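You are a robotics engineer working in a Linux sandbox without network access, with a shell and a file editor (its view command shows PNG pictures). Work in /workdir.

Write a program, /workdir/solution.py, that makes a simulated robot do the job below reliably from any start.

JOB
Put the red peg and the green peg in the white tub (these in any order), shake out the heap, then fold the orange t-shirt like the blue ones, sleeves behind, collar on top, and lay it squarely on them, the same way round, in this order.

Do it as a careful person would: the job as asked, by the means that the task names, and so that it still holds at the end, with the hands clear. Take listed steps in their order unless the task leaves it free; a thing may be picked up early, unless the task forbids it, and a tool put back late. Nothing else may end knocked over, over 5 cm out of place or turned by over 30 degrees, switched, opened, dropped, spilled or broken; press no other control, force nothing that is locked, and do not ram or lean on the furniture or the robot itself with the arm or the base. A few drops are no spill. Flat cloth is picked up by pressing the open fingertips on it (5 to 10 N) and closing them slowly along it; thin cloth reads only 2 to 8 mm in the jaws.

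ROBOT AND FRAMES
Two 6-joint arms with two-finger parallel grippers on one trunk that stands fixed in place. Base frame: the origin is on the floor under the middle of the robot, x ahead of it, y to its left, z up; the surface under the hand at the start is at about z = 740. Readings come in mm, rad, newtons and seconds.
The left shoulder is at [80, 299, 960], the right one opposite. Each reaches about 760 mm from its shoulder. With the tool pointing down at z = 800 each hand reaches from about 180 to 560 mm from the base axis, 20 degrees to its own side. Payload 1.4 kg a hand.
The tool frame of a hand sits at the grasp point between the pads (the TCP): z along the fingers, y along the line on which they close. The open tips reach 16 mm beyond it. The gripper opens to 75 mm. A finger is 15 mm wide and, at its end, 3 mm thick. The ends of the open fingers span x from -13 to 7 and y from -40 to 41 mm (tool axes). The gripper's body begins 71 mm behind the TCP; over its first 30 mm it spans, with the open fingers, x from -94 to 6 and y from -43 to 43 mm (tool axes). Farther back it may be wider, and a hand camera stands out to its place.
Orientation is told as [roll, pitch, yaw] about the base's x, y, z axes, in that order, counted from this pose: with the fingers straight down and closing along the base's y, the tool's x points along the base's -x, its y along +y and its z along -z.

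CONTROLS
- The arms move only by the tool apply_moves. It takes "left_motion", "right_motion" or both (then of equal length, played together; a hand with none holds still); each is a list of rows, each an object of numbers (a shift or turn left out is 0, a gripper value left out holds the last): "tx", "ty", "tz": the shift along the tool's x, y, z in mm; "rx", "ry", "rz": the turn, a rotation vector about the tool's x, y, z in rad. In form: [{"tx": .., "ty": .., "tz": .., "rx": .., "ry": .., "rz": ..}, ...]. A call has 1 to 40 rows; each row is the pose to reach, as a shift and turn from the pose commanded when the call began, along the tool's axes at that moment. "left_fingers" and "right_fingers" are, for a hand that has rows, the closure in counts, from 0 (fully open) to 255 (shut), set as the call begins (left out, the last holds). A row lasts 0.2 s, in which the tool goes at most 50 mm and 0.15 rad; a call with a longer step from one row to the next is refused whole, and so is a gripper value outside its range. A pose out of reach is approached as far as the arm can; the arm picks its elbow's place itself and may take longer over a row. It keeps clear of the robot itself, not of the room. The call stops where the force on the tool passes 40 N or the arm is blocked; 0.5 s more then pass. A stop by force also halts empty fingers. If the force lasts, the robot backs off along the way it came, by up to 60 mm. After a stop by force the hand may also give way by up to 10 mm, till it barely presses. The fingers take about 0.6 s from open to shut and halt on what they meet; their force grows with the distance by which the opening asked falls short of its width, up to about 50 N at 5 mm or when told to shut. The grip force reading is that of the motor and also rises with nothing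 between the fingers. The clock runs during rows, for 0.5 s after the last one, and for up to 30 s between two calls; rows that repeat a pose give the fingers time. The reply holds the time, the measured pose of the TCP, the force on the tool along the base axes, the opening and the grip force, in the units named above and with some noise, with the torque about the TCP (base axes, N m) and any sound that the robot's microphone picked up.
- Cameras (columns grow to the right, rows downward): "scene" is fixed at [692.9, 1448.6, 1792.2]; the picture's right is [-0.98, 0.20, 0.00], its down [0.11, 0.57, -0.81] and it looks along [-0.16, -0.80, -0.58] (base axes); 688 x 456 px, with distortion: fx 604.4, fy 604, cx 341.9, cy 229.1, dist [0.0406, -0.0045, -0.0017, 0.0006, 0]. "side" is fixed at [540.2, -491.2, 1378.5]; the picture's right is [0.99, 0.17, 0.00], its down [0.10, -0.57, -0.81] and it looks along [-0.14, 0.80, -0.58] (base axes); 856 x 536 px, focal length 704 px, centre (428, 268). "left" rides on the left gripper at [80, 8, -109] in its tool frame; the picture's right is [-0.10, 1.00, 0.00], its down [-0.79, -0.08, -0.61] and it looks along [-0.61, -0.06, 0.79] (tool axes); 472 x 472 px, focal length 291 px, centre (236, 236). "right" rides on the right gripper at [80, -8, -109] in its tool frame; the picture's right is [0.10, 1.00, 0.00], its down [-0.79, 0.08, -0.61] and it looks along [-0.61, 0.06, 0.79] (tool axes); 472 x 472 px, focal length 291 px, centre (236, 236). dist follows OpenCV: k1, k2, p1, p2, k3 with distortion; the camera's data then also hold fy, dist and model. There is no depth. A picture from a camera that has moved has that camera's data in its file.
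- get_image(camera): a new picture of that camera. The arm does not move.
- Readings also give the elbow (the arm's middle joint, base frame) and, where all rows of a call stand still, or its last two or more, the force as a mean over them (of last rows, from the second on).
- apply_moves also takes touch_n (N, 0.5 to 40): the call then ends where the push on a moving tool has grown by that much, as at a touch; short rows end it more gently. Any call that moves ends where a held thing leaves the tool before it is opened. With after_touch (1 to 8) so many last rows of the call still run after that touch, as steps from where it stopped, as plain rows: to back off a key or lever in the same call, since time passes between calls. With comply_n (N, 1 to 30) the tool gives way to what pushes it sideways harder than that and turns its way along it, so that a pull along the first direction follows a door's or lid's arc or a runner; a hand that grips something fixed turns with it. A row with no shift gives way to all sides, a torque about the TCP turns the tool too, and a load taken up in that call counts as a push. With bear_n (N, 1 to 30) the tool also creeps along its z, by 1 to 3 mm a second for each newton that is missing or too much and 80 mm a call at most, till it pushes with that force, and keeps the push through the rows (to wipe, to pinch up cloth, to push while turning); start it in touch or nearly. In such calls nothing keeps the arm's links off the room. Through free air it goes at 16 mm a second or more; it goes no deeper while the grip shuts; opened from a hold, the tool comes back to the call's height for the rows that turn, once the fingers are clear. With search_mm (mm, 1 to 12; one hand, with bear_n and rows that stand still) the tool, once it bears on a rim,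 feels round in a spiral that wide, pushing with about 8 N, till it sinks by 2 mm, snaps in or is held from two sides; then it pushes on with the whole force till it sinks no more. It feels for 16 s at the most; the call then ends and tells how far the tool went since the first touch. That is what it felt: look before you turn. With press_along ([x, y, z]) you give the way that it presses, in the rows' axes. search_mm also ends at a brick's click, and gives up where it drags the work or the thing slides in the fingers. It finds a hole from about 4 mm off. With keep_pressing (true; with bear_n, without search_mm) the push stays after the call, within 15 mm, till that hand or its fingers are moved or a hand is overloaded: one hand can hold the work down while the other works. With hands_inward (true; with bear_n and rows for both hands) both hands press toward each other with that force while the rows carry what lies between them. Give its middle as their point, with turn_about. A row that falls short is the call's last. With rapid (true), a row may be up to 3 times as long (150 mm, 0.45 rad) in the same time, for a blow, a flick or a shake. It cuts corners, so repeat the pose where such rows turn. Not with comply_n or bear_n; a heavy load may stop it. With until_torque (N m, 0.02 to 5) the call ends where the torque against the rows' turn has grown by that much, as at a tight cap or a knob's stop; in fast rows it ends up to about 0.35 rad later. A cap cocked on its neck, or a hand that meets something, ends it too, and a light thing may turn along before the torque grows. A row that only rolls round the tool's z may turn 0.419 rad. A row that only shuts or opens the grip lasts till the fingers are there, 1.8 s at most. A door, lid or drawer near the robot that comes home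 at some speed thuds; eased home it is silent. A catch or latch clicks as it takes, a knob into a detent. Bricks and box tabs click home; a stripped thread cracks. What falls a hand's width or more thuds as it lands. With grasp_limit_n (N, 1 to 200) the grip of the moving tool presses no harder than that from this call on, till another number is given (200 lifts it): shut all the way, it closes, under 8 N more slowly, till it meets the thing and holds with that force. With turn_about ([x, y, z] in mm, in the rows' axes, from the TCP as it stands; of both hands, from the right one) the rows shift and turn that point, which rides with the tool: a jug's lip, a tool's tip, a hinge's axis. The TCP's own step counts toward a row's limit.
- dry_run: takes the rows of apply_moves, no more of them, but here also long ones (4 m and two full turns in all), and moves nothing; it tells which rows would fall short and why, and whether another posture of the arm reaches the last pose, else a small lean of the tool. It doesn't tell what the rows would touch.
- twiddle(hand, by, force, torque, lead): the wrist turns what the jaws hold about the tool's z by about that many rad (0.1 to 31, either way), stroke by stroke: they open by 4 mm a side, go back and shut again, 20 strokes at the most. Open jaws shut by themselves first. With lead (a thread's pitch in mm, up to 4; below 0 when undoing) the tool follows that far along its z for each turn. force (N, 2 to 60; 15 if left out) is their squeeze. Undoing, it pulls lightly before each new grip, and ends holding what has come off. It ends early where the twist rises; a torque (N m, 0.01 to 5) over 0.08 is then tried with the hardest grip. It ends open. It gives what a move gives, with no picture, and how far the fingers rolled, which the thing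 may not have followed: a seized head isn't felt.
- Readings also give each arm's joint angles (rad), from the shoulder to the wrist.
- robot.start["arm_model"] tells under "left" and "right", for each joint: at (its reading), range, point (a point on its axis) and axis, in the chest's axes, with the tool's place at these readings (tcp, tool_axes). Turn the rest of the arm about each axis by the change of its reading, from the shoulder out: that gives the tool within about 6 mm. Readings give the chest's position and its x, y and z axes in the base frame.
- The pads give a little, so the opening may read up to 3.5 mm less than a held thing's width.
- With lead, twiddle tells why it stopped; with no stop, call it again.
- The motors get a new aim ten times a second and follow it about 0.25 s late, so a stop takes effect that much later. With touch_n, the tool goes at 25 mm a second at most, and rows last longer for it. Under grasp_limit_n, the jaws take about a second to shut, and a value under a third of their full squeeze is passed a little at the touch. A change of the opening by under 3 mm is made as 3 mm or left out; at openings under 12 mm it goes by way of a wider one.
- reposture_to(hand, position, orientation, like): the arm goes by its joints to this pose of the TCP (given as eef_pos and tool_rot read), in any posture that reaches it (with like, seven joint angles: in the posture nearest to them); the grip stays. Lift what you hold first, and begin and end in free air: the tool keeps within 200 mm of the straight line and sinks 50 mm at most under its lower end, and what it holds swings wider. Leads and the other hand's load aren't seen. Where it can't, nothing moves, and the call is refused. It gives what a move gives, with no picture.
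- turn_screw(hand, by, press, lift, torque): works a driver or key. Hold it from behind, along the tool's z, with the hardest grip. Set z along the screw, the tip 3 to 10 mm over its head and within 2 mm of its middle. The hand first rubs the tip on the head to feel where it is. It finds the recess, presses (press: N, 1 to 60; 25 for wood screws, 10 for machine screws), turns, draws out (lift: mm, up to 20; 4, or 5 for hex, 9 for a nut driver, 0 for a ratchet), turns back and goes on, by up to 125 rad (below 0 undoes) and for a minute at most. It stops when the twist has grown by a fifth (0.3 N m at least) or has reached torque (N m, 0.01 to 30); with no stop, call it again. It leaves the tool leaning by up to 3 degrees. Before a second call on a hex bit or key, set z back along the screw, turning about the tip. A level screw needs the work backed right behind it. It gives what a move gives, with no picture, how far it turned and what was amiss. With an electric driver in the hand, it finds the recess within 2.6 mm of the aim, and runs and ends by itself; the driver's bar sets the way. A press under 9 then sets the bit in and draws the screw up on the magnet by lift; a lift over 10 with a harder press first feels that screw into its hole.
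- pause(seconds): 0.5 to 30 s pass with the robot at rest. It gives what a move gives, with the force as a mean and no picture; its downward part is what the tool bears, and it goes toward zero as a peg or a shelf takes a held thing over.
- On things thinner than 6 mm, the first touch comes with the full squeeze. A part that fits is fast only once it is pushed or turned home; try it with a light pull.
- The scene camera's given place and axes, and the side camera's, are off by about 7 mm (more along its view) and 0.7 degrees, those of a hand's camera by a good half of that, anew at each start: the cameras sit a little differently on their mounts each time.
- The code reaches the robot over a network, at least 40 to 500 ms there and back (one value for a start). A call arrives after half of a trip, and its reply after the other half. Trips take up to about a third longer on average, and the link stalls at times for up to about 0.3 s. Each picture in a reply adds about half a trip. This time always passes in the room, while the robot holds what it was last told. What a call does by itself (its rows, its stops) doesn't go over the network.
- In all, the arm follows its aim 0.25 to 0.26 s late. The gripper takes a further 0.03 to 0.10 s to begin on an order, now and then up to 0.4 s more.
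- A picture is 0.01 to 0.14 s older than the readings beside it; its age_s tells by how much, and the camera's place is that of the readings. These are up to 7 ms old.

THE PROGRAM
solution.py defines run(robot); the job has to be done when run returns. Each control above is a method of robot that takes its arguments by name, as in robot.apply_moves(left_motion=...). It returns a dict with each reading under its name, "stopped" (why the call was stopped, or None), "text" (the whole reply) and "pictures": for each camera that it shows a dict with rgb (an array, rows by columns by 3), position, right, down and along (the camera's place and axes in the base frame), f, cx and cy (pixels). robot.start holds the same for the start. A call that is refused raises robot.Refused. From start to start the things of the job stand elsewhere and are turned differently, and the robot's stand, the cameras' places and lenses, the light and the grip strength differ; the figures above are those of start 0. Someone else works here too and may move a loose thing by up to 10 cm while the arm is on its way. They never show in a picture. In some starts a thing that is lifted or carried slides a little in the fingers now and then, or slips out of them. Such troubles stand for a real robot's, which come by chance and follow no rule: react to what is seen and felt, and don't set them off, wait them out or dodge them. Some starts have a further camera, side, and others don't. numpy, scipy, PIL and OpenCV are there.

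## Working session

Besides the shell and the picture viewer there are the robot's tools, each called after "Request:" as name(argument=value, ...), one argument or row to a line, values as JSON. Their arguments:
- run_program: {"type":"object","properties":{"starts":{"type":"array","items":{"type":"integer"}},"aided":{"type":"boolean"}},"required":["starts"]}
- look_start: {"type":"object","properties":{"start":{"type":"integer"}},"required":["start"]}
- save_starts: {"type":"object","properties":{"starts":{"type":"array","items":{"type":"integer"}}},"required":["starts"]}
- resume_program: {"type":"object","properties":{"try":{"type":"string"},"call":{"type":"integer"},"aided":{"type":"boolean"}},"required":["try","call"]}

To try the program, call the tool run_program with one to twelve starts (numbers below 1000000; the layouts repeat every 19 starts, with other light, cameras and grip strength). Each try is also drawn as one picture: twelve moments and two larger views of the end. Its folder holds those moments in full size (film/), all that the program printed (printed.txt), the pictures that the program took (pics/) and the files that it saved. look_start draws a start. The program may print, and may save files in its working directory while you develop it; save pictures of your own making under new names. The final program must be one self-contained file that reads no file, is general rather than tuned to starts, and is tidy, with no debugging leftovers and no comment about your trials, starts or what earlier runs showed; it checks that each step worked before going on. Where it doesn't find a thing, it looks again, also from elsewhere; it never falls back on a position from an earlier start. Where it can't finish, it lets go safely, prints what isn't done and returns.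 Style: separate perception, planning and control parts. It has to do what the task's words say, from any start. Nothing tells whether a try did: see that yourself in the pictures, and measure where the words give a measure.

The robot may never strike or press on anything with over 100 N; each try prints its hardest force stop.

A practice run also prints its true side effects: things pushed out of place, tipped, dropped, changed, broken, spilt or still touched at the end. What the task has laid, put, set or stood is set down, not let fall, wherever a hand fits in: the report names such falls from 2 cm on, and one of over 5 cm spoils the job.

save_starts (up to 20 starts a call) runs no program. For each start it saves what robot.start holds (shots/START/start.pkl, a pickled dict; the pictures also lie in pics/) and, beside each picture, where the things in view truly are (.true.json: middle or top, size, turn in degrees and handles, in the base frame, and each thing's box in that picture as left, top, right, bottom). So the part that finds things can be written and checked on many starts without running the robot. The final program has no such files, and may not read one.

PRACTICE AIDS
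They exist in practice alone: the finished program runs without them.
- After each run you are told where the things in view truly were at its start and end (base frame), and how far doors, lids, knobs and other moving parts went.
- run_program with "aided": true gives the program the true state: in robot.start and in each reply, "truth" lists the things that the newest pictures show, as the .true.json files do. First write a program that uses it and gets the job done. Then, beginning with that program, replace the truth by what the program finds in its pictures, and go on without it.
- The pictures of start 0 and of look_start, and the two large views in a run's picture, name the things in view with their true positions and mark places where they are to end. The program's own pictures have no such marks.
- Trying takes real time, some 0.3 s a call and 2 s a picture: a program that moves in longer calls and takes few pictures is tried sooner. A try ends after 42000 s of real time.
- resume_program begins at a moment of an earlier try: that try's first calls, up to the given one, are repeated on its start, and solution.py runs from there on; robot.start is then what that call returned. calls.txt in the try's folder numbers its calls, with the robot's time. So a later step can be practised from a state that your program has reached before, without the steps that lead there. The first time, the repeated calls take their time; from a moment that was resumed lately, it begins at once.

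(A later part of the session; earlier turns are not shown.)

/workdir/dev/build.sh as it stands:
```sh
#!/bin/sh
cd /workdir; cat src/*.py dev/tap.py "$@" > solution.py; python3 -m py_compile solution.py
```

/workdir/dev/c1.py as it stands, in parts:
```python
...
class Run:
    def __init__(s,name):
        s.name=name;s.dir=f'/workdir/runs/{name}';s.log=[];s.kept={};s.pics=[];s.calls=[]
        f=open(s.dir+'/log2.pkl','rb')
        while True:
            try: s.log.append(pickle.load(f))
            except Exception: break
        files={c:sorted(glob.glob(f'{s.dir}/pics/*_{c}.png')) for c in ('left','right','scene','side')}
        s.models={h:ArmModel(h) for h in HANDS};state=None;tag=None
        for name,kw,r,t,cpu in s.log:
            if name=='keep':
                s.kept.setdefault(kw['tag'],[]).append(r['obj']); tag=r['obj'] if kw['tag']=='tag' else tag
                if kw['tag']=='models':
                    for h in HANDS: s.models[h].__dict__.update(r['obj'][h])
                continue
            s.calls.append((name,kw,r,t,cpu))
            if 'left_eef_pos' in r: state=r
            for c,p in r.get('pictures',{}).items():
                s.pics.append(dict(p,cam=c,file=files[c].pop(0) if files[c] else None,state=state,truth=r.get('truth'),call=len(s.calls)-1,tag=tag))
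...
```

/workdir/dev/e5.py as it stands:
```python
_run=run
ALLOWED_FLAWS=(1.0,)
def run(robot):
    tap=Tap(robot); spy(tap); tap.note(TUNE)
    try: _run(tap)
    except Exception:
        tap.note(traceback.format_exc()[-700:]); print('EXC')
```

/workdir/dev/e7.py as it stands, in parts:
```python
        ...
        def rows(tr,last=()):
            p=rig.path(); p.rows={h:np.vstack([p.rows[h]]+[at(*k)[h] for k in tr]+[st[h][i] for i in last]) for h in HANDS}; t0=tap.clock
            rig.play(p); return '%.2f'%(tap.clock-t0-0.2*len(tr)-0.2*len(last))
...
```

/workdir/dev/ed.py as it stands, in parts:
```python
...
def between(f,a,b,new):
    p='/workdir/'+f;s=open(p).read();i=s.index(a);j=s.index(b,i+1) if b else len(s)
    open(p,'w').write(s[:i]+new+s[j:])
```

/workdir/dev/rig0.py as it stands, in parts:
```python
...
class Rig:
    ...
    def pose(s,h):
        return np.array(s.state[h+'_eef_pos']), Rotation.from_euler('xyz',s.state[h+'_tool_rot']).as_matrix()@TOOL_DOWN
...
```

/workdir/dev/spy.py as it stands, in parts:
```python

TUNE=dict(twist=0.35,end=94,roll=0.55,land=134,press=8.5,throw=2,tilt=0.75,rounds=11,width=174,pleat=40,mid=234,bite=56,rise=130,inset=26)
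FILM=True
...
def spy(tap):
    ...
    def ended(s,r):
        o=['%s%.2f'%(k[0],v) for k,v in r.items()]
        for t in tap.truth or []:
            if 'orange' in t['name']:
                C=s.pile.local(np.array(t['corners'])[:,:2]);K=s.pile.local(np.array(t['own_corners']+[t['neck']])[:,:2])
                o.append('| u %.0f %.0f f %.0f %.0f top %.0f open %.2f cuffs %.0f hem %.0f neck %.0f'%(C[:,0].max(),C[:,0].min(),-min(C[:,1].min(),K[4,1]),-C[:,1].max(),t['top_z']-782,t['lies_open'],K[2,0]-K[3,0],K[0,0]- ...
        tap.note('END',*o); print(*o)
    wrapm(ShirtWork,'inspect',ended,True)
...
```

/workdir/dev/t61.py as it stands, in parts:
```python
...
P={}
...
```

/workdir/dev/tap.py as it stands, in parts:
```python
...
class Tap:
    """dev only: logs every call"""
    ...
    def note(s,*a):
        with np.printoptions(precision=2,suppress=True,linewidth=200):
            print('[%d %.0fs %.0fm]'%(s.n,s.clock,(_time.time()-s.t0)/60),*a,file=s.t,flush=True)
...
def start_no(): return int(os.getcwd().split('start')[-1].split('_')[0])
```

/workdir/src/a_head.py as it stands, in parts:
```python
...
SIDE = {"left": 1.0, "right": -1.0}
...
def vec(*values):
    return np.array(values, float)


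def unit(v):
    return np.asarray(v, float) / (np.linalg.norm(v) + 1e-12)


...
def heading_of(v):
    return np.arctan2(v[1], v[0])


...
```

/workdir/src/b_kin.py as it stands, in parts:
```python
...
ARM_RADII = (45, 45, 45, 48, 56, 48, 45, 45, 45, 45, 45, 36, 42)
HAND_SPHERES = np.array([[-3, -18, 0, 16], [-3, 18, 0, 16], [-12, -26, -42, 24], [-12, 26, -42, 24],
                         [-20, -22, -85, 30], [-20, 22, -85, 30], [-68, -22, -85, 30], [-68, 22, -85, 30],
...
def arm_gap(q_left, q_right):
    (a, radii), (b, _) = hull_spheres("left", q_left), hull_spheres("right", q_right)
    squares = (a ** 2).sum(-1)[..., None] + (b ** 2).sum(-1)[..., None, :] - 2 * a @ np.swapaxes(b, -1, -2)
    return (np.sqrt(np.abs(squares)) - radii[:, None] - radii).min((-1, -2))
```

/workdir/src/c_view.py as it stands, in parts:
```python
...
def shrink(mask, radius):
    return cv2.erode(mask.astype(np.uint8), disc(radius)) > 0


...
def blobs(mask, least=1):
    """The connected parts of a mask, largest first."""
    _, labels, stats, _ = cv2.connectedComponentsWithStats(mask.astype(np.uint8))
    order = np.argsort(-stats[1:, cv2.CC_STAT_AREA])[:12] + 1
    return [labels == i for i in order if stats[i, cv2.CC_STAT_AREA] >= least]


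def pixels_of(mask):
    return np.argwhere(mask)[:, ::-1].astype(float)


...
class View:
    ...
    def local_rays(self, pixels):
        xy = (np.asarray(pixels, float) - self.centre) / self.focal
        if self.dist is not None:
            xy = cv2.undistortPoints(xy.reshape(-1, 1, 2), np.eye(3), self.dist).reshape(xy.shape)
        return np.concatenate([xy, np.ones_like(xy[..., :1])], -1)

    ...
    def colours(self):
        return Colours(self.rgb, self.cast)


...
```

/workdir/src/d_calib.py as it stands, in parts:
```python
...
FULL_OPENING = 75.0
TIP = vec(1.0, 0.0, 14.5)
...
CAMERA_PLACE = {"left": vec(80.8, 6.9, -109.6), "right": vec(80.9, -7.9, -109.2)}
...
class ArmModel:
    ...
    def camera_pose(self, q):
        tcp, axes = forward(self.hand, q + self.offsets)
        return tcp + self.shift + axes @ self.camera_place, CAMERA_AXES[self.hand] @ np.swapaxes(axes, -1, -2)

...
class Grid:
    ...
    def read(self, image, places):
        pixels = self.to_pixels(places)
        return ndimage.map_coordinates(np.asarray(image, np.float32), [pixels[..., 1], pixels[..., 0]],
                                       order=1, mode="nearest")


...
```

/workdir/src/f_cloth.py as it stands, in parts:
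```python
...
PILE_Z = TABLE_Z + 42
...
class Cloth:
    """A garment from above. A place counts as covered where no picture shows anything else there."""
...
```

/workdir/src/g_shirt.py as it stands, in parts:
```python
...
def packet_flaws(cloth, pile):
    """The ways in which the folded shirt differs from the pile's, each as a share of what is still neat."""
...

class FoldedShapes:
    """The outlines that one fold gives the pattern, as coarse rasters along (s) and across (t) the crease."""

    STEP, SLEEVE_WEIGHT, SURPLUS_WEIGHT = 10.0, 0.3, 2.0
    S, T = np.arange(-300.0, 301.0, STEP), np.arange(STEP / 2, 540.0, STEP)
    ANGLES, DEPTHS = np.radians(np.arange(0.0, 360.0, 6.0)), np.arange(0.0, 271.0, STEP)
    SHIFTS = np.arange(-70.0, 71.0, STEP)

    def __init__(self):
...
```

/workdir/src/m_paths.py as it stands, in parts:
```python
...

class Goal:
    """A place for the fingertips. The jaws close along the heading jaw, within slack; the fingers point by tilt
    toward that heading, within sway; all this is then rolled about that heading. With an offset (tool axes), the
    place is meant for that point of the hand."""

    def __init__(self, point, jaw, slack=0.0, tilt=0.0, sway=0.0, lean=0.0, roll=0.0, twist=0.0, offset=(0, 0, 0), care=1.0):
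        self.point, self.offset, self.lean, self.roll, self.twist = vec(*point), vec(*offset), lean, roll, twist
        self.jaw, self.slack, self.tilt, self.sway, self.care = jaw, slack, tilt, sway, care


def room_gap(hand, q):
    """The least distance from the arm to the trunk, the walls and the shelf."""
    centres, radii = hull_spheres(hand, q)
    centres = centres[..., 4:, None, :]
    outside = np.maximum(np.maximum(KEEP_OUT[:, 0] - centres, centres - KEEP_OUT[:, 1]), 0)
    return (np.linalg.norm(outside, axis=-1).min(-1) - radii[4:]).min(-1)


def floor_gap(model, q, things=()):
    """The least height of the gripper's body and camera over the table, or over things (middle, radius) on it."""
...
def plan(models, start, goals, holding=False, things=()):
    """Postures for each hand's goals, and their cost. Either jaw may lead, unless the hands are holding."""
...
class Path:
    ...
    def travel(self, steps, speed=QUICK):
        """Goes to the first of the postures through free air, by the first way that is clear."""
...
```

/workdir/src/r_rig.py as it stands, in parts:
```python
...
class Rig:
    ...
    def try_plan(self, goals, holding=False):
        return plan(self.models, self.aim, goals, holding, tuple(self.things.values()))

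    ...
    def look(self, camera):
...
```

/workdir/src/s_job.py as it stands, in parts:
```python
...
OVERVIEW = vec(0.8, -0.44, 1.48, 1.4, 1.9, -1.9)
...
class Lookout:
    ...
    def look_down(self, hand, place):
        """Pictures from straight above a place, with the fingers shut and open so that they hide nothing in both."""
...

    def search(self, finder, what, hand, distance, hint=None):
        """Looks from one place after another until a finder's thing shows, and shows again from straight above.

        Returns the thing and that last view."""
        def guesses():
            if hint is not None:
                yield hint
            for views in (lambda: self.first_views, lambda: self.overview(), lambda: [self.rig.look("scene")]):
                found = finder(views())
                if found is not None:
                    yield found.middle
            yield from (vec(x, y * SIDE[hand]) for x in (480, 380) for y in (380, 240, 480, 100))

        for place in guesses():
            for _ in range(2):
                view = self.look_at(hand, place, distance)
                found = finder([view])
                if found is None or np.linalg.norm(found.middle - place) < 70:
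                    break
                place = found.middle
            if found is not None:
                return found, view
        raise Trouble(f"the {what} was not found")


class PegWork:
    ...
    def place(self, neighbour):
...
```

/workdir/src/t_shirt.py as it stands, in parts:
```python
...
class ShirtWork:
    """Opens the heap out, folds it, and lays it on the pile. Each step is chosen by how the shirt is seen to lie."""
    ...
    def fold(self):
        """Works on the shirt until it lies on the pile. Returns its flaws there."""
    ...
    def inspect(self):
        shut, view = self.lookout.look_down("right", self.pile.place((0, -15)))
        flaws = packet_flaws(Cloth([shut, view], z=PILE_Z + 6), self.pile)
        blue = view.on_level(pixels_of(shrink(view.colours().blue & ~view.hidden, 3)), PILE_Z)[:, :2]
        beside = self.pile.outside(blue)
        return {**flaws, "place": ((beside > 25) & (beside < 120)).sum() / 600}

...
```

View /workdir/view/a.png

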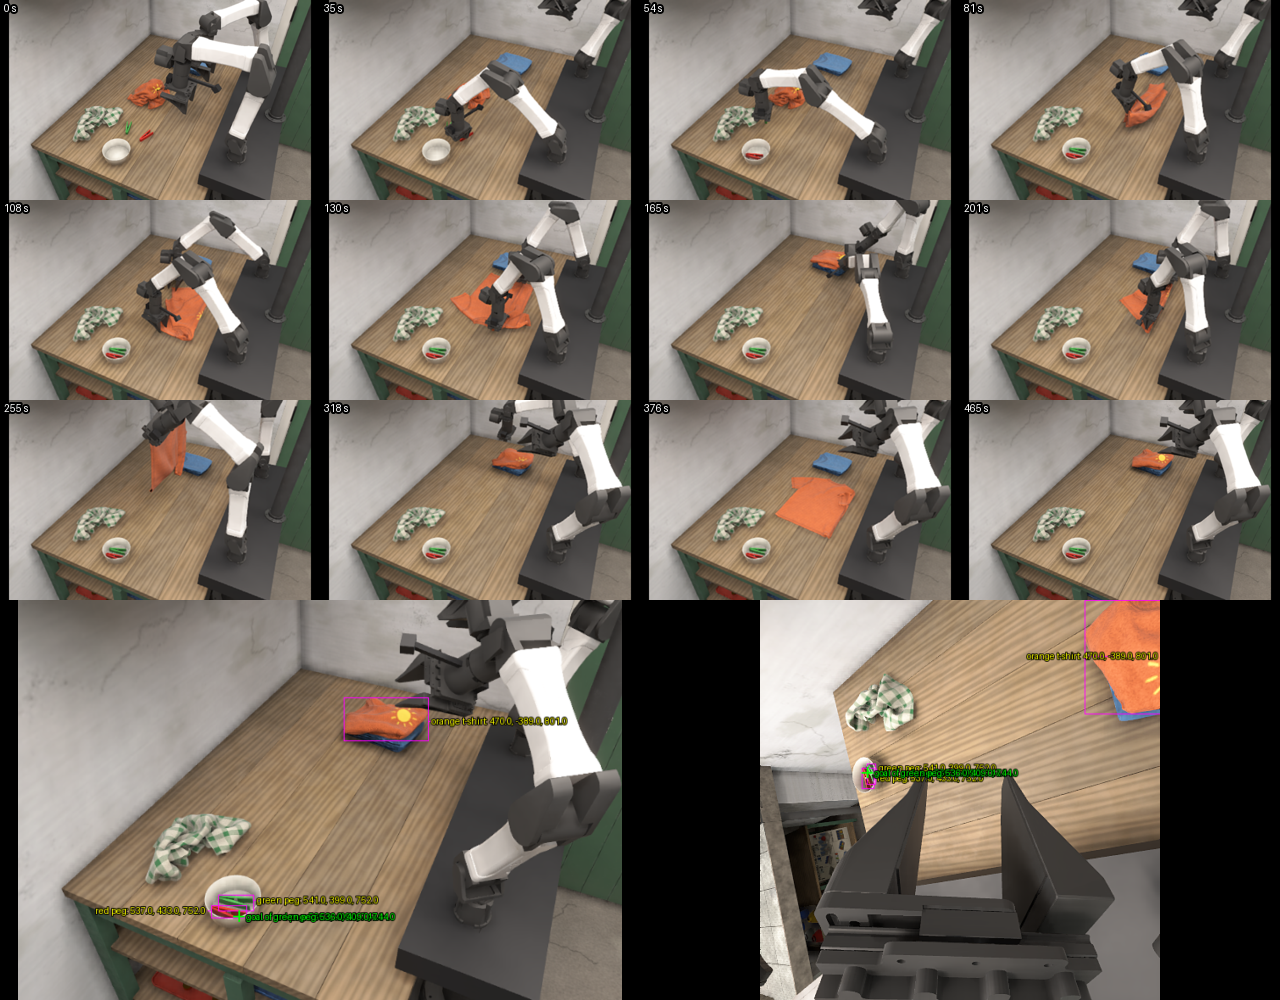

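```bash
cd /workdir && cp -r src dev/src_v6 && cat dev/ed.py dev/t61.py dev/fake.py && sed -n 1,120p src/d_calib.py
```

```text
def sub(f,*pairs):
    p='/workdir/'+f;s=open(p).read()
    for a,b in zip(pairs[::2],pairs[1::2]):
        assert s.count(a)==1,(f,s.count(a),a)
        s=s.replace(a,b)
    open(p,'w').write(s)
def between(f,a,b,new):
    p='/workdir/'+f;s=open(p).read();i=s.index(a);j=s.index(b,i+1) if b else len(s)
    open(p,'w').write(s[:i]+new+s[j:])
exec(open('/workdir/dev/c1.py').read())
exec(open('/workdir/dev/spy.py').read().split('def fmt')[0])
P={}
for f in sorted(glob.glob('/workdir/runs/0[013]*/notes.txt')):
    l=[l for l in open(f) if '] Box' in l];n=int(f.split('runs/')[1][:3])
    if l and n in (9,16,32):
        v=list(map(float,re.findall(r'-?[\d.]+',l[0].split('Box')[1])[:5]));p=Patch(vec(*v[:2]),np.radians(v[4]+90),vec(189,229))
        if n<32: p=Patch(p.place((0,-11)),p.angle,p.size)
        P[int(f.split('start')[1].split('/')[0])%19]=p
class R:
    start=pickle.load(open('/workdir/shots/0/start.pkl','rb'))
rig=Rig(R);rig.aim={h:OVERVIEW for h in HANDS}
def carry_for(pile,hd):
    line=Frame(vec(468,-np.sign(hd)*-24*-1),np.radians(hd+90));rig.things={'pile':(pile.middle,155)}
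    for ease in range(0,70,4):
        c=Carry(line,57,pile,ease)
        if all(rig.reaches('left',g) for g in c.goals['left']) and (st:=rig.try_plan(c.goals)[0]): return ease,c,st
    return None,None,None
if sys.argv[0].endswith('t61.py'):
  print(len(P),[(k,*p.middle.round().astype(int).tolist(),round(np.degrees(wrap(p.collar_heading)))) for k,p in sorted(P.items())])
  for a in sys.argv[1:]:
    TUNE.update(eval('dict(%s)'%a));t=time.time()
    print(a,' '.join('%s/%s'%(e,c and round(c.swing)) for k,p in sorted(P.items()) for e,c,st in [carry_for(p,38 if k%2 else -38)]),round(time.time()-t))
# kinematic fake robot with a crude shirt: flat pattern that is folded by reflection / re-laid
import sys,os,pickle,time
os.makedirs('/tmp/f_start%s'%sys.argv[1],exist_ok=True);os.chdir('/tmp/f_start%s'%sys.argv[1])
exec(open('/workdir/dev/c1.py').read())
ref=Run('005_start0');N=int(sys.argv[1]);rng=np.random.default_rng(N)
exec(compile(open('/workdir/solution.py').read(),'/workdir/solution.py','exec'))
class Fake:
    class Refused(Exception): pass
    def __init__(s):
        s.start=pickle.load(open(f'/workdir/shots/0/start.pkl','rb')); s.r=dict(s.start); s.q={h:np.delete(s.r[h+'_joint angles'],2) for h in HANDS}; s.t=0
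        s.g=Grid((100,920),(-700,520),2,745); s.uv=PATTERN_GRID.to_table(pixels_of(PATTERN_MASK)); s.P=(s.uv-PATTERN_MIDDLE)*0.4@flat_turn(rng.uniform(0,6.3)).T+(580,rng.uniform(-50,50)); s.sun=False; s.lays=0
        s.pile=Frame(vec(rng.uniform(455,505),rng.uniform(-430,-330)),np.radians(rng.uniform(-25,30)+90)); s.truth=None; s.held={}; s.top=0; s.gap=99
    def tip(s,h): return ArmModel(h).pose(s.q[h])[0]
    def let_go(s):
        now={h:s.tip(h)[:2] for h in s.held}
        if len(now)==2 and s.top>400:
            s.lays+=1; y=np.mean([p[1] for p in now.values()])
            if s.lays==1:
                s.P=Frame(vec(200,y),-np.pi/2).place(s.uv); s.P[:,0]=295+np.abs(s.P[:,0]-295); s.sun=N%2==0
            else:
                left=now['left'][0]<now['right'][0]; a=np.radians(175 if left else 5)+rng.normal()*0.04; s.sun=s.lays>2 or N%3==0
                s.P=(s.uv-PATTERN_MIDDLE)@flat_turn(a).T+(445+rng.normal()*6,y+(60 if left else -60))
        elif len(now)==2 and np.linalg.norm(now['left']-now['right'])>250:
            m=np.mean(list(now.values()),0); left=s.P[s.uv[:,1]<50,1].mean()>s.P[:,1].mean(); s.P=(np.clip(s.uv-(0,222),(-85,-999),(85,999))*(-1 if left else 1)+(65,0))@flat_turn(heading_of(now['left']-now['right'])-np.pi/2).T+m
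        elif now: s.P=s.pile.place(np.mgrid[-90:90:2,-110:110:2].reshape(2,-1).T)
        s.held={}; s.top=0
    def apply_moves(s,**kw):
        if any(kw.get(h+'_fingers',255)<255 for h in s.held): s.let_go()
        QQ={h:s.q[h][None] for h in HANDS}
        for h in HANDS:
            if h+'_motion' not in kw: continue
            if kw.get(h+'_fingers')==255: s.held[h]=s.tip(h)[:2]
            p,R=forward(h,s.q[h]); n=len(kw[h+'_motion']); Q=[s.q[h]]
            for row in kw[h+'_motion']:
                v=list(row.values()); q=inverse(h,p+R@v[:3],R@turn(v[3:])); assert joint_room(q)>-1e-6,q; Q.append(q)
            assert row_load(h,np.array(Q))<=(3.05 if kw.get('rapid') else 1.02),row_load(h,np.array(Q))
            if room_gap(h,np.array(Q)).min()<0: print('ROOM',round(s.t),room_gap(h,np.array(Q)).min())
            s.q[h]=q; s.r[h+'_joint angles']=np.insert(q,2,0); QQ[h]=np.array(Q)
            if h in s.held: s.top=max(s.top,s.tip(h)[2]-740)
            if h+'_fingers' in kw: s.r[h+'_width']=max(4,75-75*kw[h+'_fingers']/255)
        if arm_gap(QQ['left'],QQ['right']).min()<0: print('ARMS',round(s.t),arm_gap(QQ['left'],QQ['right']).min())
        s.t+=n*.2+.8; s.r['clock']=s.t
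        if len(sys.argv)>2: print('move',n,[k for k in kw if 'motion' not in k],[s.tip(h).round().astype(int).tolist() for h in HANDS])
        s.r['stopped']=None; return dict(s.r,pictures={})
    def reposture_to(s,**kw): return dict(s.r,pictures={})
    def get_image(s,camera):
        s.t+=.4;p=dict(s.start['pictures'][camera])
        if camera in HANDS:
            pos,ax=ArmModel(camera).camera_pose(s.q[camera]); p.update(position=pos,right=ax[0],down=ax[1],along=ax[2])
        v=View(camera,p);H,W=v.rgb.shape[:2];px=np.dstack(np.meshgrid(np.arange(W),np.arange(H)));im=np.zeros((H,W,3),np.uint8)+np.uint8((160,135,108))
        def paint(m,z,c):
            uv=s.g.to_pixels(v.on_level(px,z)).astype(np.float32); im[cv2.remap(m.astype(np.uint8),uv[...,0],uv[...,1],cv2.INTER_NEAREST)>0]=c
        def dots(P):
            m=np.zeros(s.g.shape,bool);k=s.g.to_pixels(P).round().astype(int);m[k[:,1],k[:,0]]=1;return shrink(grow(m,2),2)
        paint(s.g.fill(s.pile.place([(-88,106),(88,106),(88,-92),(54,-106),(0,-94),(-54,-106),(-88,-92)])),776,(70,120,190))
        on=s.P[:,1].mean()<-280
        paint(dots(s.P),792 if on else 745,(200,100,62))
        if s.sun and not on: paint(dots(s.P[np.linalg.norm(s.uv-PRINT_PLACE,axis=1)<25]),745,(230,210,70))
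        if on: paint(dots(s.P[np.linalg.norm(s.P-s.pile.place((0,65)),axis=1)<25]),792,(230,210,70))
        p['rgb']=im; return dict(stopped=None,text='',pictures={camera:p},truth=s.truth)
def cal(self):
    for h in HANDS: self.rig.models[h].hidden=ref.models[h].hidden
    self.first_views+=self.overview()
def stow(s,c): s.tub=vec(520,400); return True
Lookout.calibrate=cal; PegWork.stow=stow
t=time.time();run(Fake());print(open('notes.txt').read()[-int(os.environ.get('L',2500)):],round(time.time()-t))


# ---------------------------------------------------------------- perception: where the hands truly are
FULL_OPENING = 75.0
TIP = vec(1.0, 0.0, 14.5)
GRIPPER_TINT = vec(0.015, 0.035)
SEEN_TIP, SEEN_TIP_SPAN = vec(6.0, 0.0, 14.5), 78.6
CAMERA_PLACE = {"left": vec(80.8, 6.9, -109.6), "right": vec(80.9, -7.9, -109.2)}
CAMERA_AXES = {hand: Rotation.from_matrix([[-0.0976 * s, 0.9952, 0.0], [-0.7868, -0.0772 * s, -0.6124],
                                           [-0.6094, -0.0596 * s, 0.7906]]).as_matrix() for hand, s in SIDE.items()}


class ArmModel:
    """What lies between an arm's readings and its true pose: joint offsets, a shift and the camera's seat."""

    def __init__(self, hand):
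        self.hand = hand
        self.offsets = np.zeros(6)
        self.shift = np.zeros(3)
        self.camera_place = CAMERA_PLACE[hand]
        self.hidden, self.cast = None, np.zeros(2)

    def pose(self, q):
        tcp, axes = forward(self.hand, q + self.offsets)
        return tcp + self.shift + axes @ TIP, axes

    def slopes(self, q):
        """How far the fingertips go for each joint's turn."""
        points = self.pose(q[..., None, :] + np.vstack([np.zeros(6), 1e-5 * np.eye(6)]))[0]
        return (points[..., 1:, :] - points[..., :1, :]) * 1e5

    def joints(self, tip, axes):
        return inverse(self.hand, tip - self.shift - axes @ TIP, axes) - self.offsets

    def camera_pose(self, q):
        tcp, axes = forward(self.hand, q + self.offsets)
        return tcp + self.shift + axes @ self.camera_place, CAMERA_AXES[self.hand] @ np.swapaxes(axes, -1, -2)

    def view(self, picture, q):
        view = View(self.hand, picture)
        axes = view.axes.T @ CAMERA_AXES[self.hand]
        exact = inverse(self.hand, view.position - axes @ CAMERA_PLACE[self.hand], axes)
        view.joints = exact if np.abs(exact - q).max() < 0.2 else q
        self.correct(view)
        return view

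    def correct(self, view, play=0.0):
        view.position, view.axes = self.camera_pose(view.joints + play)
        if self.hidden is not None:
            view.hidden, view.cast = self.hidden, self.cast

    def hidden_at(self, opening):
        """What the gripper hides at an opening: the open fingers, smeared inward."""
        hidden = self.hidden.copy()
        for share in np.linspace(0, 1 - opening / FULL_OPENING, 13)[1:] if opening < FULL_OPENING - 2 else ():
            for side, half in ((1, np.s_[:, :236]), (-1, np.s_[:, 236:])):
                shear = np.array([[1, 0.25 * side * share, 26 * side * share], [0, 1, -8 * share]])
                hidden[half] |= cv2.warpAffine(self.hidden[half].astype(np.uint8), shear, hidden[half].shape[::-1]) > 0
        return hidden

    def find_cast(self, views):
        """The camera's colour cast shows on the gripper's grey body."""
        self.cast = np.median([log_ratios(view.rgb[354:420, 120:360].mean((0, 1))) for view in views], 0) - GRIPPER_TINT

    def find_fingers(self, views):
        """The open fingers are what stays dark in all pictures; their tips tell where the camera sits."""
        light = np.percentile([view.rgb.max(-1) for view in views], 75, axis=0)
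        level = (np.median(light[170:260, 200:270]) + np.percentile(light[230:300, 90:380], 12)) / 2
        dark = grow(shrink(light < level, 1), 1)
        dark[:165] = False
        dark[345:] = True
        dark = np.maximum.accumulate(blobs(dark)[0], axis=0)
        self.hidden = grow(dark, 3)
        tips = []
        for column in (110, 270):
            finger = pixels_of(dark[:, column:column + 90])
            top = finger[:, 1].min()
            tips.append((finger[finger[:, 1] <= top + 2, 0].mean() + column, top))
        rays = views[0].local_rays(tips) @ CAMERA_AXES[self.hand]
        rays /= rays[:, 2:]
        place = SEEN_TIP - rays.mean(0) * SEEN_TIP_SPAN / (rays[1, 1] - rays[0, 1])
        if np.linalg.norm(place - CAMERA_PLACE[self.hand]) < 22:
            self.camera_place = place


class Grid:
    """A level raster seen from above: rows run toward the robot, columns to its right."""

    def __init__(self, x_range, y_range, step, z):
        self.step, self.corner = step, vec(x_range[1], y_range[1])
        x, y = np.meshgrid(np.arange(x_range[1], x_range[0], -step), np.arange(y_range[1], y_range[0], -step),
                           indexing="ij")
        self.points = np.stack([x, y, np.full(x.shape, z)], -1).astype(np.float32)
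        self.shape = x.shape

    def to_table(self, pixels):
        return self.corner - np.asarray(pixels, float)[..., ::-1] * self.step

    def to_pixels(self, places):
        return ((self.corner - np.asarray(places, float)[..., :2]) / self.step)[..., ::-1]

    def fill(self, polygon):
        mask = np.zeros(self.shape, np.uint8)
        return cv2.fillPoly(mask, [np.round(self.to_pixels(polygon) * 16).astype(np.int32)], 1, shift=4) > 0

    def read(self, image, places):
        pixels = self.to_pixels(places)
        return ndimage.map_coordinates(np.asarray(image, np.float32), [pixels[..., 1], pixels[..., 0]],
                                       order=1, mode="nearest")


def outline_of(mask):
    contours = cv2.findContours(mask.astype(np.uint8), cv2.RETR_EXTERNAL, cv2.CHAIN_APPROX_NONE)[0]
    return max(contours, key=cv2.contourArea)[:, 0].astype(float)


def whole_things(view, mask, z, areas):
    """Convex outlines, on the level z, of the parts of a mask that show whole and have an area in the range."""
    rim = grow(view.hidden, 2)
    rim[:2] = rim[-2:] = rim[:, :2] = rim[:, -2:] = True
```

```bash
cd /workdir && python3 - <<'EOF'
import sys;sys.path.insert(0,'dev');from ed import *
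sub('src/b_kin.py',
'''HAND_SPHERES =''','''ELBOW_ROOM = np.r_[[10] * 8, [7] * 2, [0] * 15]
HAND_SPHERES =''',
'''    squares = (a ** 2)''','''    radii = radii + ELBOW_ROOM
    squares = (a ** 2)''')
between('src/m_paths.py','class Goal:','def room_gap','''class Goal:
    """A place for the fingertips or, with an offset (tool axes), for that point of the hand.

    The jaws close along the heading jaw, within slack. The fingers point by tilt toward that heading, within sway, and
    had best lean about it by lean. The hand is then rolled about that heading and twisted about its fingers.
    Care is how much it matters that the joints keep off their stops."""

    def __init__(self, point, jaw, slack=0.0, tilt=0.0, sway=0.0, lean=0.0, roll=0.0, twist=0.0,
                 offset=(0, 0, 0), care=1.0):
        self.point, self.offset, self.lean, self.roll, self.twist = vec(*point), vec(*offset), lean, roll, twist
        self.jaw, self.slack, self.tilt, self.sway, self.care = jaw, slack, tilt, sway, care


''')
sub('src/s_job.py','''    def search(self''','''    def look_across(self, hand, place, z):
        """A picture of a place from beside it, with the camera under the hand at the level z."""
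        rig, way = self.rig, unit(vec(0.3, -SIDE[hand]))
        goal = Goal((*place - 330 * way, z), heading_of(way) + np.pi / 2, 0.2, lean=1.05, offset=CAMERA_PLACE[hand] - TIP)
        rig.travel(rig.plan({hand: [goal]}), {hand: FULL_OPENING})
        view = rig.look(hand)
        rig.travel({hand: [OVERVIEW]})
        return view

    def search(self''')
sub('src/t_shirt.py','''        shut, view = self.lookout.look_down("right", self.pile.place((0, -15)))
        flaws = packet_flaws(Cloth([shut, view], z=PILE_Z + 6), self.pile)
''','''        hump = packet_top(self.lookout.look_across("left", self.pile.middle, PILE_Z + 48), self.pile) - PILE_Z - 32
        shut, view = self.lookout.look_down("right", self.pile.place((0, -15)))
        flaws = packet_flaws(Cloth([shut, view], z=PILE_Z + 14), self.pile)
''','''return {**flaws, "place"''','''return {**flaws, "hump": hump / 20, "place"''')
sub('src/g_shirt.py','''class FoldedShapes:''','''def packet_top(view, pile):
    """The level of the folded shirt's highest part, in a picture taken from beside it at about that level."""
    for part in blobs(shrink(view.colours().orange & ~view.hidden, 1), 300)[:1]:
        x, y, z = (view.local_rays(pixels_of(part)) @ view.axes).T
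        return view.position[2] + np.linalg.norm(pile.middle - view.position[:2]) * (z / np.hypot(x, y)).max()
    return np.inf


class FoldedShapes:''')
sub('dev/spy.py','twist=0.35,end=94,roll=0.55','twist=0.7,end=94,roll=0.5')
sub('dev/c1.py',"glob.glob(f'{s.dir}/pics/*_{c}.png')","glob.glob(f'{s.dir}/pics/*_{c}.png') or glob.glob(f'/workdir/keep/{name}/*_{c}.png')")
EOF
cat > dev/t65.py <<'EOF'
import sys;sys.argv=['x']
exec(open('/workdir/dev/t61.py').read())
for k,p in sorted(P.items()):
    rig.things={'pile':(p.middle,155),'tub':(vec(500,420),80)};hand='left';way=unit(vec(0.3,-1))
    goal = Goal((*p.middle - 330 * way, 830), heading_of(way) + np.pi / 2, 0.2, lean=1.05, offset=CAMERA_PLACE[hand] - TIP)
    st,c=rig.try_plan({hand:[goal]});q=st[hand][0];pos,ax=rig.models[hand].camera_pose(q);l=ax@(vec(*p.middle,820)-pos)
    path=rig.path().travel(st);Q=path.rows[hand]
    print(k,q,round(c,2),pos.round(),rig.models[hand].pose(q)[0].round(),(236+291*l[:2]/l[2]).round(),len(Q),floor_gap(rig.models[hand],Q).min().round(),room_gap(hand,Q).min().round())
EOF
python3 dev/t65.py; python3 dev/t61.py twist=0.7,roll=0.45 twist=0.7,roll=0.6 twist=0.9,roll=0.5
```

```text
0 [ 0.83  0.93  1.33 -0.12  1.18 -0.24] 0.0 [416. -68. 830.] [ 452. -211.  837.] [250. 187.] 9 61.0 128.0
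1 [ 0.86  0.93  1.34 -0.13  1.21 -0.22] 0.0 [403. -79. 830.] [ 439. -222.  837.] [250. 187.] 9 61.0 121.0
2 [ 0.91  0.86  1.48 -0.22  1.26 -0.19] 0.0 [368. -82. 830.] [ 404. -225.  837.] [250. 187.] 9 61.0 94.0
3 [ 0.89  0.94  1.32 -0.13  1.23 -0.2 ] 0.0 [393. -92. 830.] [ 428. -235.  837.] [250. 187.] 9 61.0 113.0
4 [ 0.89  0.8   1.59 -0.26  1.23 -0.2 ] 0.0 [369. -60. 830.] [ 405. -203.  837.] [250. 187.] 9 61.0 94.0
5 [ 0.86  0.87  1.45 -0.19  1.21 -0.22] 0.0 [393. -67. 830.] [ 428. -211.  837.] [250. 187.] 9 61.0 113.0
6 [ 0.88  0.79  1.61 -0.27  1.23 -0.21] 0.0 [369. -55. 830.] [ 405. -199.  837.] [250. 187.] 9 61.0 94.0
7 [ 0.82  0.83  1.53 -0.22  1.18 -0.24] 0.0 [399. -45. 830.] [ 435. -188.  837.] [250. 187.] 9 61.0 117.0
8 [ 0.85  0.83  1.53 -0.22  1.2  -0.22] 0.0 [387. -56. 830.] [ 423. -199.  837.] [250. 187.] 9 61.0 108.0
9 [ 0.84  0.78  1.63 -0.27  1.19 -0.23] 0.0 [381. -40. 830.] [ 417. -183.  837.] [250. 187.] 9 61.0 102.0
10 [ 0.88  0.83  1.54 -0.24  1.23 -0.21] 0.0 [376. -63. 830.] [ 412. -206.  837.] [250. 187.] 9 61.0 100.0
11 [ 0.91  1.03  1.14 -0.05  1.25 -0.19] 0.0 [ 397. -116.  830.] [ 433. -259.  837.] [250. 187.] 9 61.0 114.0
12 [ 0.89  0.91  1.38 -0.16  1.23 -0.2 ] 0.0 [387. -85. 830.] [ 423. -228.  837.] [250. 187.] 9 61.0 109.0
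13 [ 0.89  0.91  1.37 -0.16  1.24 -0.2 ] 0.0 [387. -87. 830.] [ 423. -230.  837.] [250. 187.] 9 61.0 109.0
14 [ 0.82  0.75  1.68 -0.29  1.18 -0.24] 0.0 [380. -28. 830.] [ 416. -171.  837.] [250. 187.] 9 61.0 101.0
15 [ 0.82  0.67  1.82 -0.35  1.18 -0.24] 0.0 [363. -10. 830.] [ 399. -153.  837.] [250. 187.] 9 61.0 88.0
16 [ 0.88  0.79  1.61 -0.27  1.22 -0.21] 0.0 [370. -55. 830.] [ 406. -198.  837.] [250. 187.] 9 61.0 95.0
17 [ 0.9   0.78  1.62 -0.28  1.24 -0.2 ] 0.0 [361. -59. 830.] [ 397. -202.  837.] [250. 187.] 9 61.0 88.0
18 [ 0.87  0.74  1.7  -0.31  1.22 -0.22] 0.0 [364. -40. 830.] [ 400. -183.  837.] [250. 187.] 9 61.0 90.0
19 [(0, 511, -384, 27), (1, 498, -395, -24), (2, 463, -398, 29), (3, 488, -408, 17), (4, 464, -376, -14), (5, 488, -384, 30), (6, 464, -371, 8), (7, 494, -361, -15), (8, 482, -372, 9), (9, 476, -356, 6), (10, 471, -379, -5), (11, 492, -432, 16), (12, 482, -401, -6), (13, 482, -403, 18), (14, 475, -344, 0), (15, 458, -326, -17), (16, 465, -371, -6), (17, 456, -375, 0), (18, 459, -356, -21)]
twist=0.7,roll=0.45 4/0 0/145 12/0 0/84 0/112 0/0 0/0 0/128 0/60 0/0 0/100 12/144 0/145 0/60 0/0 0/0 0/84 0/60 0/88 4
twist=0.7,roll=0.6 4/0 0/145 12/0 0/84 0/112 0/0 0/0 0/128 0/60 0/0 0/100 12/144 0/145 0/60 0/0 0/0 0/84 0/60 0/88 4
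twist=0.9,roll=0.5 4/0 0/145 12/0 0/84 0/112 0/0 0/0 0/128 0/60 0/0 0/100 12/144 0/145 0/60 0/0 0/0 0/84 0/60 0/88 4
```

```bash
cd /workdir && python3 - <<'EOF'
import sys;sys.path.insert(0,'dev');from ed import *
sub('src/s_job.py','330 * way','350 * way','lean=1.05','lean=1.18')
sub('dev/spy.py',"o=['%s%.2f'%(k[0],v) for k,v in r.items()]","o=['%s%.2f'%(k[0],v) for k,v in r.items() if k!='place' or v>0.1]")
EOF
cat > dev/e15.py <<'EOF'
_run=run
ALLOWED_FLAWS=(0,)*7
TUNE.update(rounds=40)
SETS=[dict(roll=0.45,width=174),dict(roll=0.62,width=181),dict(roll=0.45,width=181),dict(roll=0.62,width=174)]
class Enough(Exception): pass
def run(robot):
    tap=Tap(robot); spy(tap); tap.note(TUNE); k=itertools.count(start_no()); fold=ShirtWork.fold; adv=ShirtWork.advance; n=[0]
    def varied(self):
        if n[0]>19: raise Enough
        s=SETS[next(k)%len(SETS)]; TUNE.update(s); tap.note('SET',*s.values()); return fold(self)
    def advance(self,c):
        n[0]+=1
        if n[0]>25 and self.strip_heading is None: raise Enough
        return adv(self,c)
    ShirtWork.fold=varied; ShirtWork.advance=advance
    try: _run(tap)
    except Enough: pass
    except Exception:
        tap.note(traceback.format_exc()[-700:]); print('EXC')
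EOF
sed -i "s/tap.note('END',\*o); print(\*o)/tap.note('END',*o)/" dev/spy.py
cat > dev/keep.sh <<'EOF'
#!/bin/sh
cd /workdir; for d in runs/$1_start*; do n=$(basename $d); mkdir -p keep/$n; cp $d/pics/*.png keep/$n/; done; du -sh keep
EOF
chmod +x dev/keep.sh; dev/build.sh dev/spy.py dev/e5.py && L=900 python3 dev/fake.py 3 && dev/build.sh dev/spy.py dev/e15.py && L=300 python3 dev/fake.py 4
```

```text
ROOM 91 -1.1104353523062827
ROOM 96 -1.9642481274497143
ROOM 140 -1.1104353523059984
ROOM 145 -1.9642481274495118
Not done: folding the t-shirt onto the pile (it lies on the pile, but is off in its front).
[73 184s 0m] Box([ 505. -375.] [190. 228.] -20)
[76 188s 0m] S8 Cloth(683 sun)
[76 188s 0m] shake_out Cloth(683 sun)
[78 195s 0m]   pinched ('r', [359, -208], 'jaw', 83, 'w', 4)
[82 207s 0m]   pinched ('l', [601, 140], 'jaw', 53, 'w', 4)
[82 207s 0m] lay {l,r}
[88 218s 0m] S9 Cloth(1400 sun)
[88 218s 0m] tuck_sides Cloth(1400 sun) Frame([ 458. -257.] 4)
[90 226s 0m]   pinched ('l', [338, 146], 'jaw', 4, 'w', 4) ('r', [365, -227], 'jaw', 4, 'w', 4)
[95 242s 0m] Box([ 505. -375.] [190. 228.] -20)
[98 245s 0m] S10 Cloth(683 sun)
[98 245s 0m] stack Box([471.  28.] [166. 415.] -38 over 4 fill 0.99)
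[98 245s 0m] slant 0 swing 145.0 half 57 l 0/30/0 49/73/8 64/99/21 0/38/40 r 0/-22/-0 -73/-71/18 -73/-71/18 0/-15/40
[102 252s 0m]   pinched ('l', [485, 89], 'jaw', -38, 'w', 4) ('r', [415, -1], 'jaw', 142, 'w', 4)
[117 275s 0m] END e0.60 s0.47 o0.11 c0.59 m1.02 f3.00 h-0.74
[117 275s 0m] put_down
 10
ROOM 56 -4.325608477430762
ROOM 60 -2.2436431701002277
ROOM 76 -7.194325977626875
ROOM 80 -0.24132770437846673
Not done: folding the t-shirt onto the pile (a place is out of reach).
ut a place is out of reach 75.0 4
[127 268s 0m] put_down
[135 283s 0m] S11 Cloth(368 sun)
[135 283s 0m] shake_out Cloth(368 sun)
[137 287s 0m]   pinched ('r', [462, -479], 'jaw', 98, 'w', 4)
[139 294s 0m] TROUBLE shake_out a place is out of reach 75.0 4
[139 294s 0m] put_down
[142 304s 0m] put_down
 9
```

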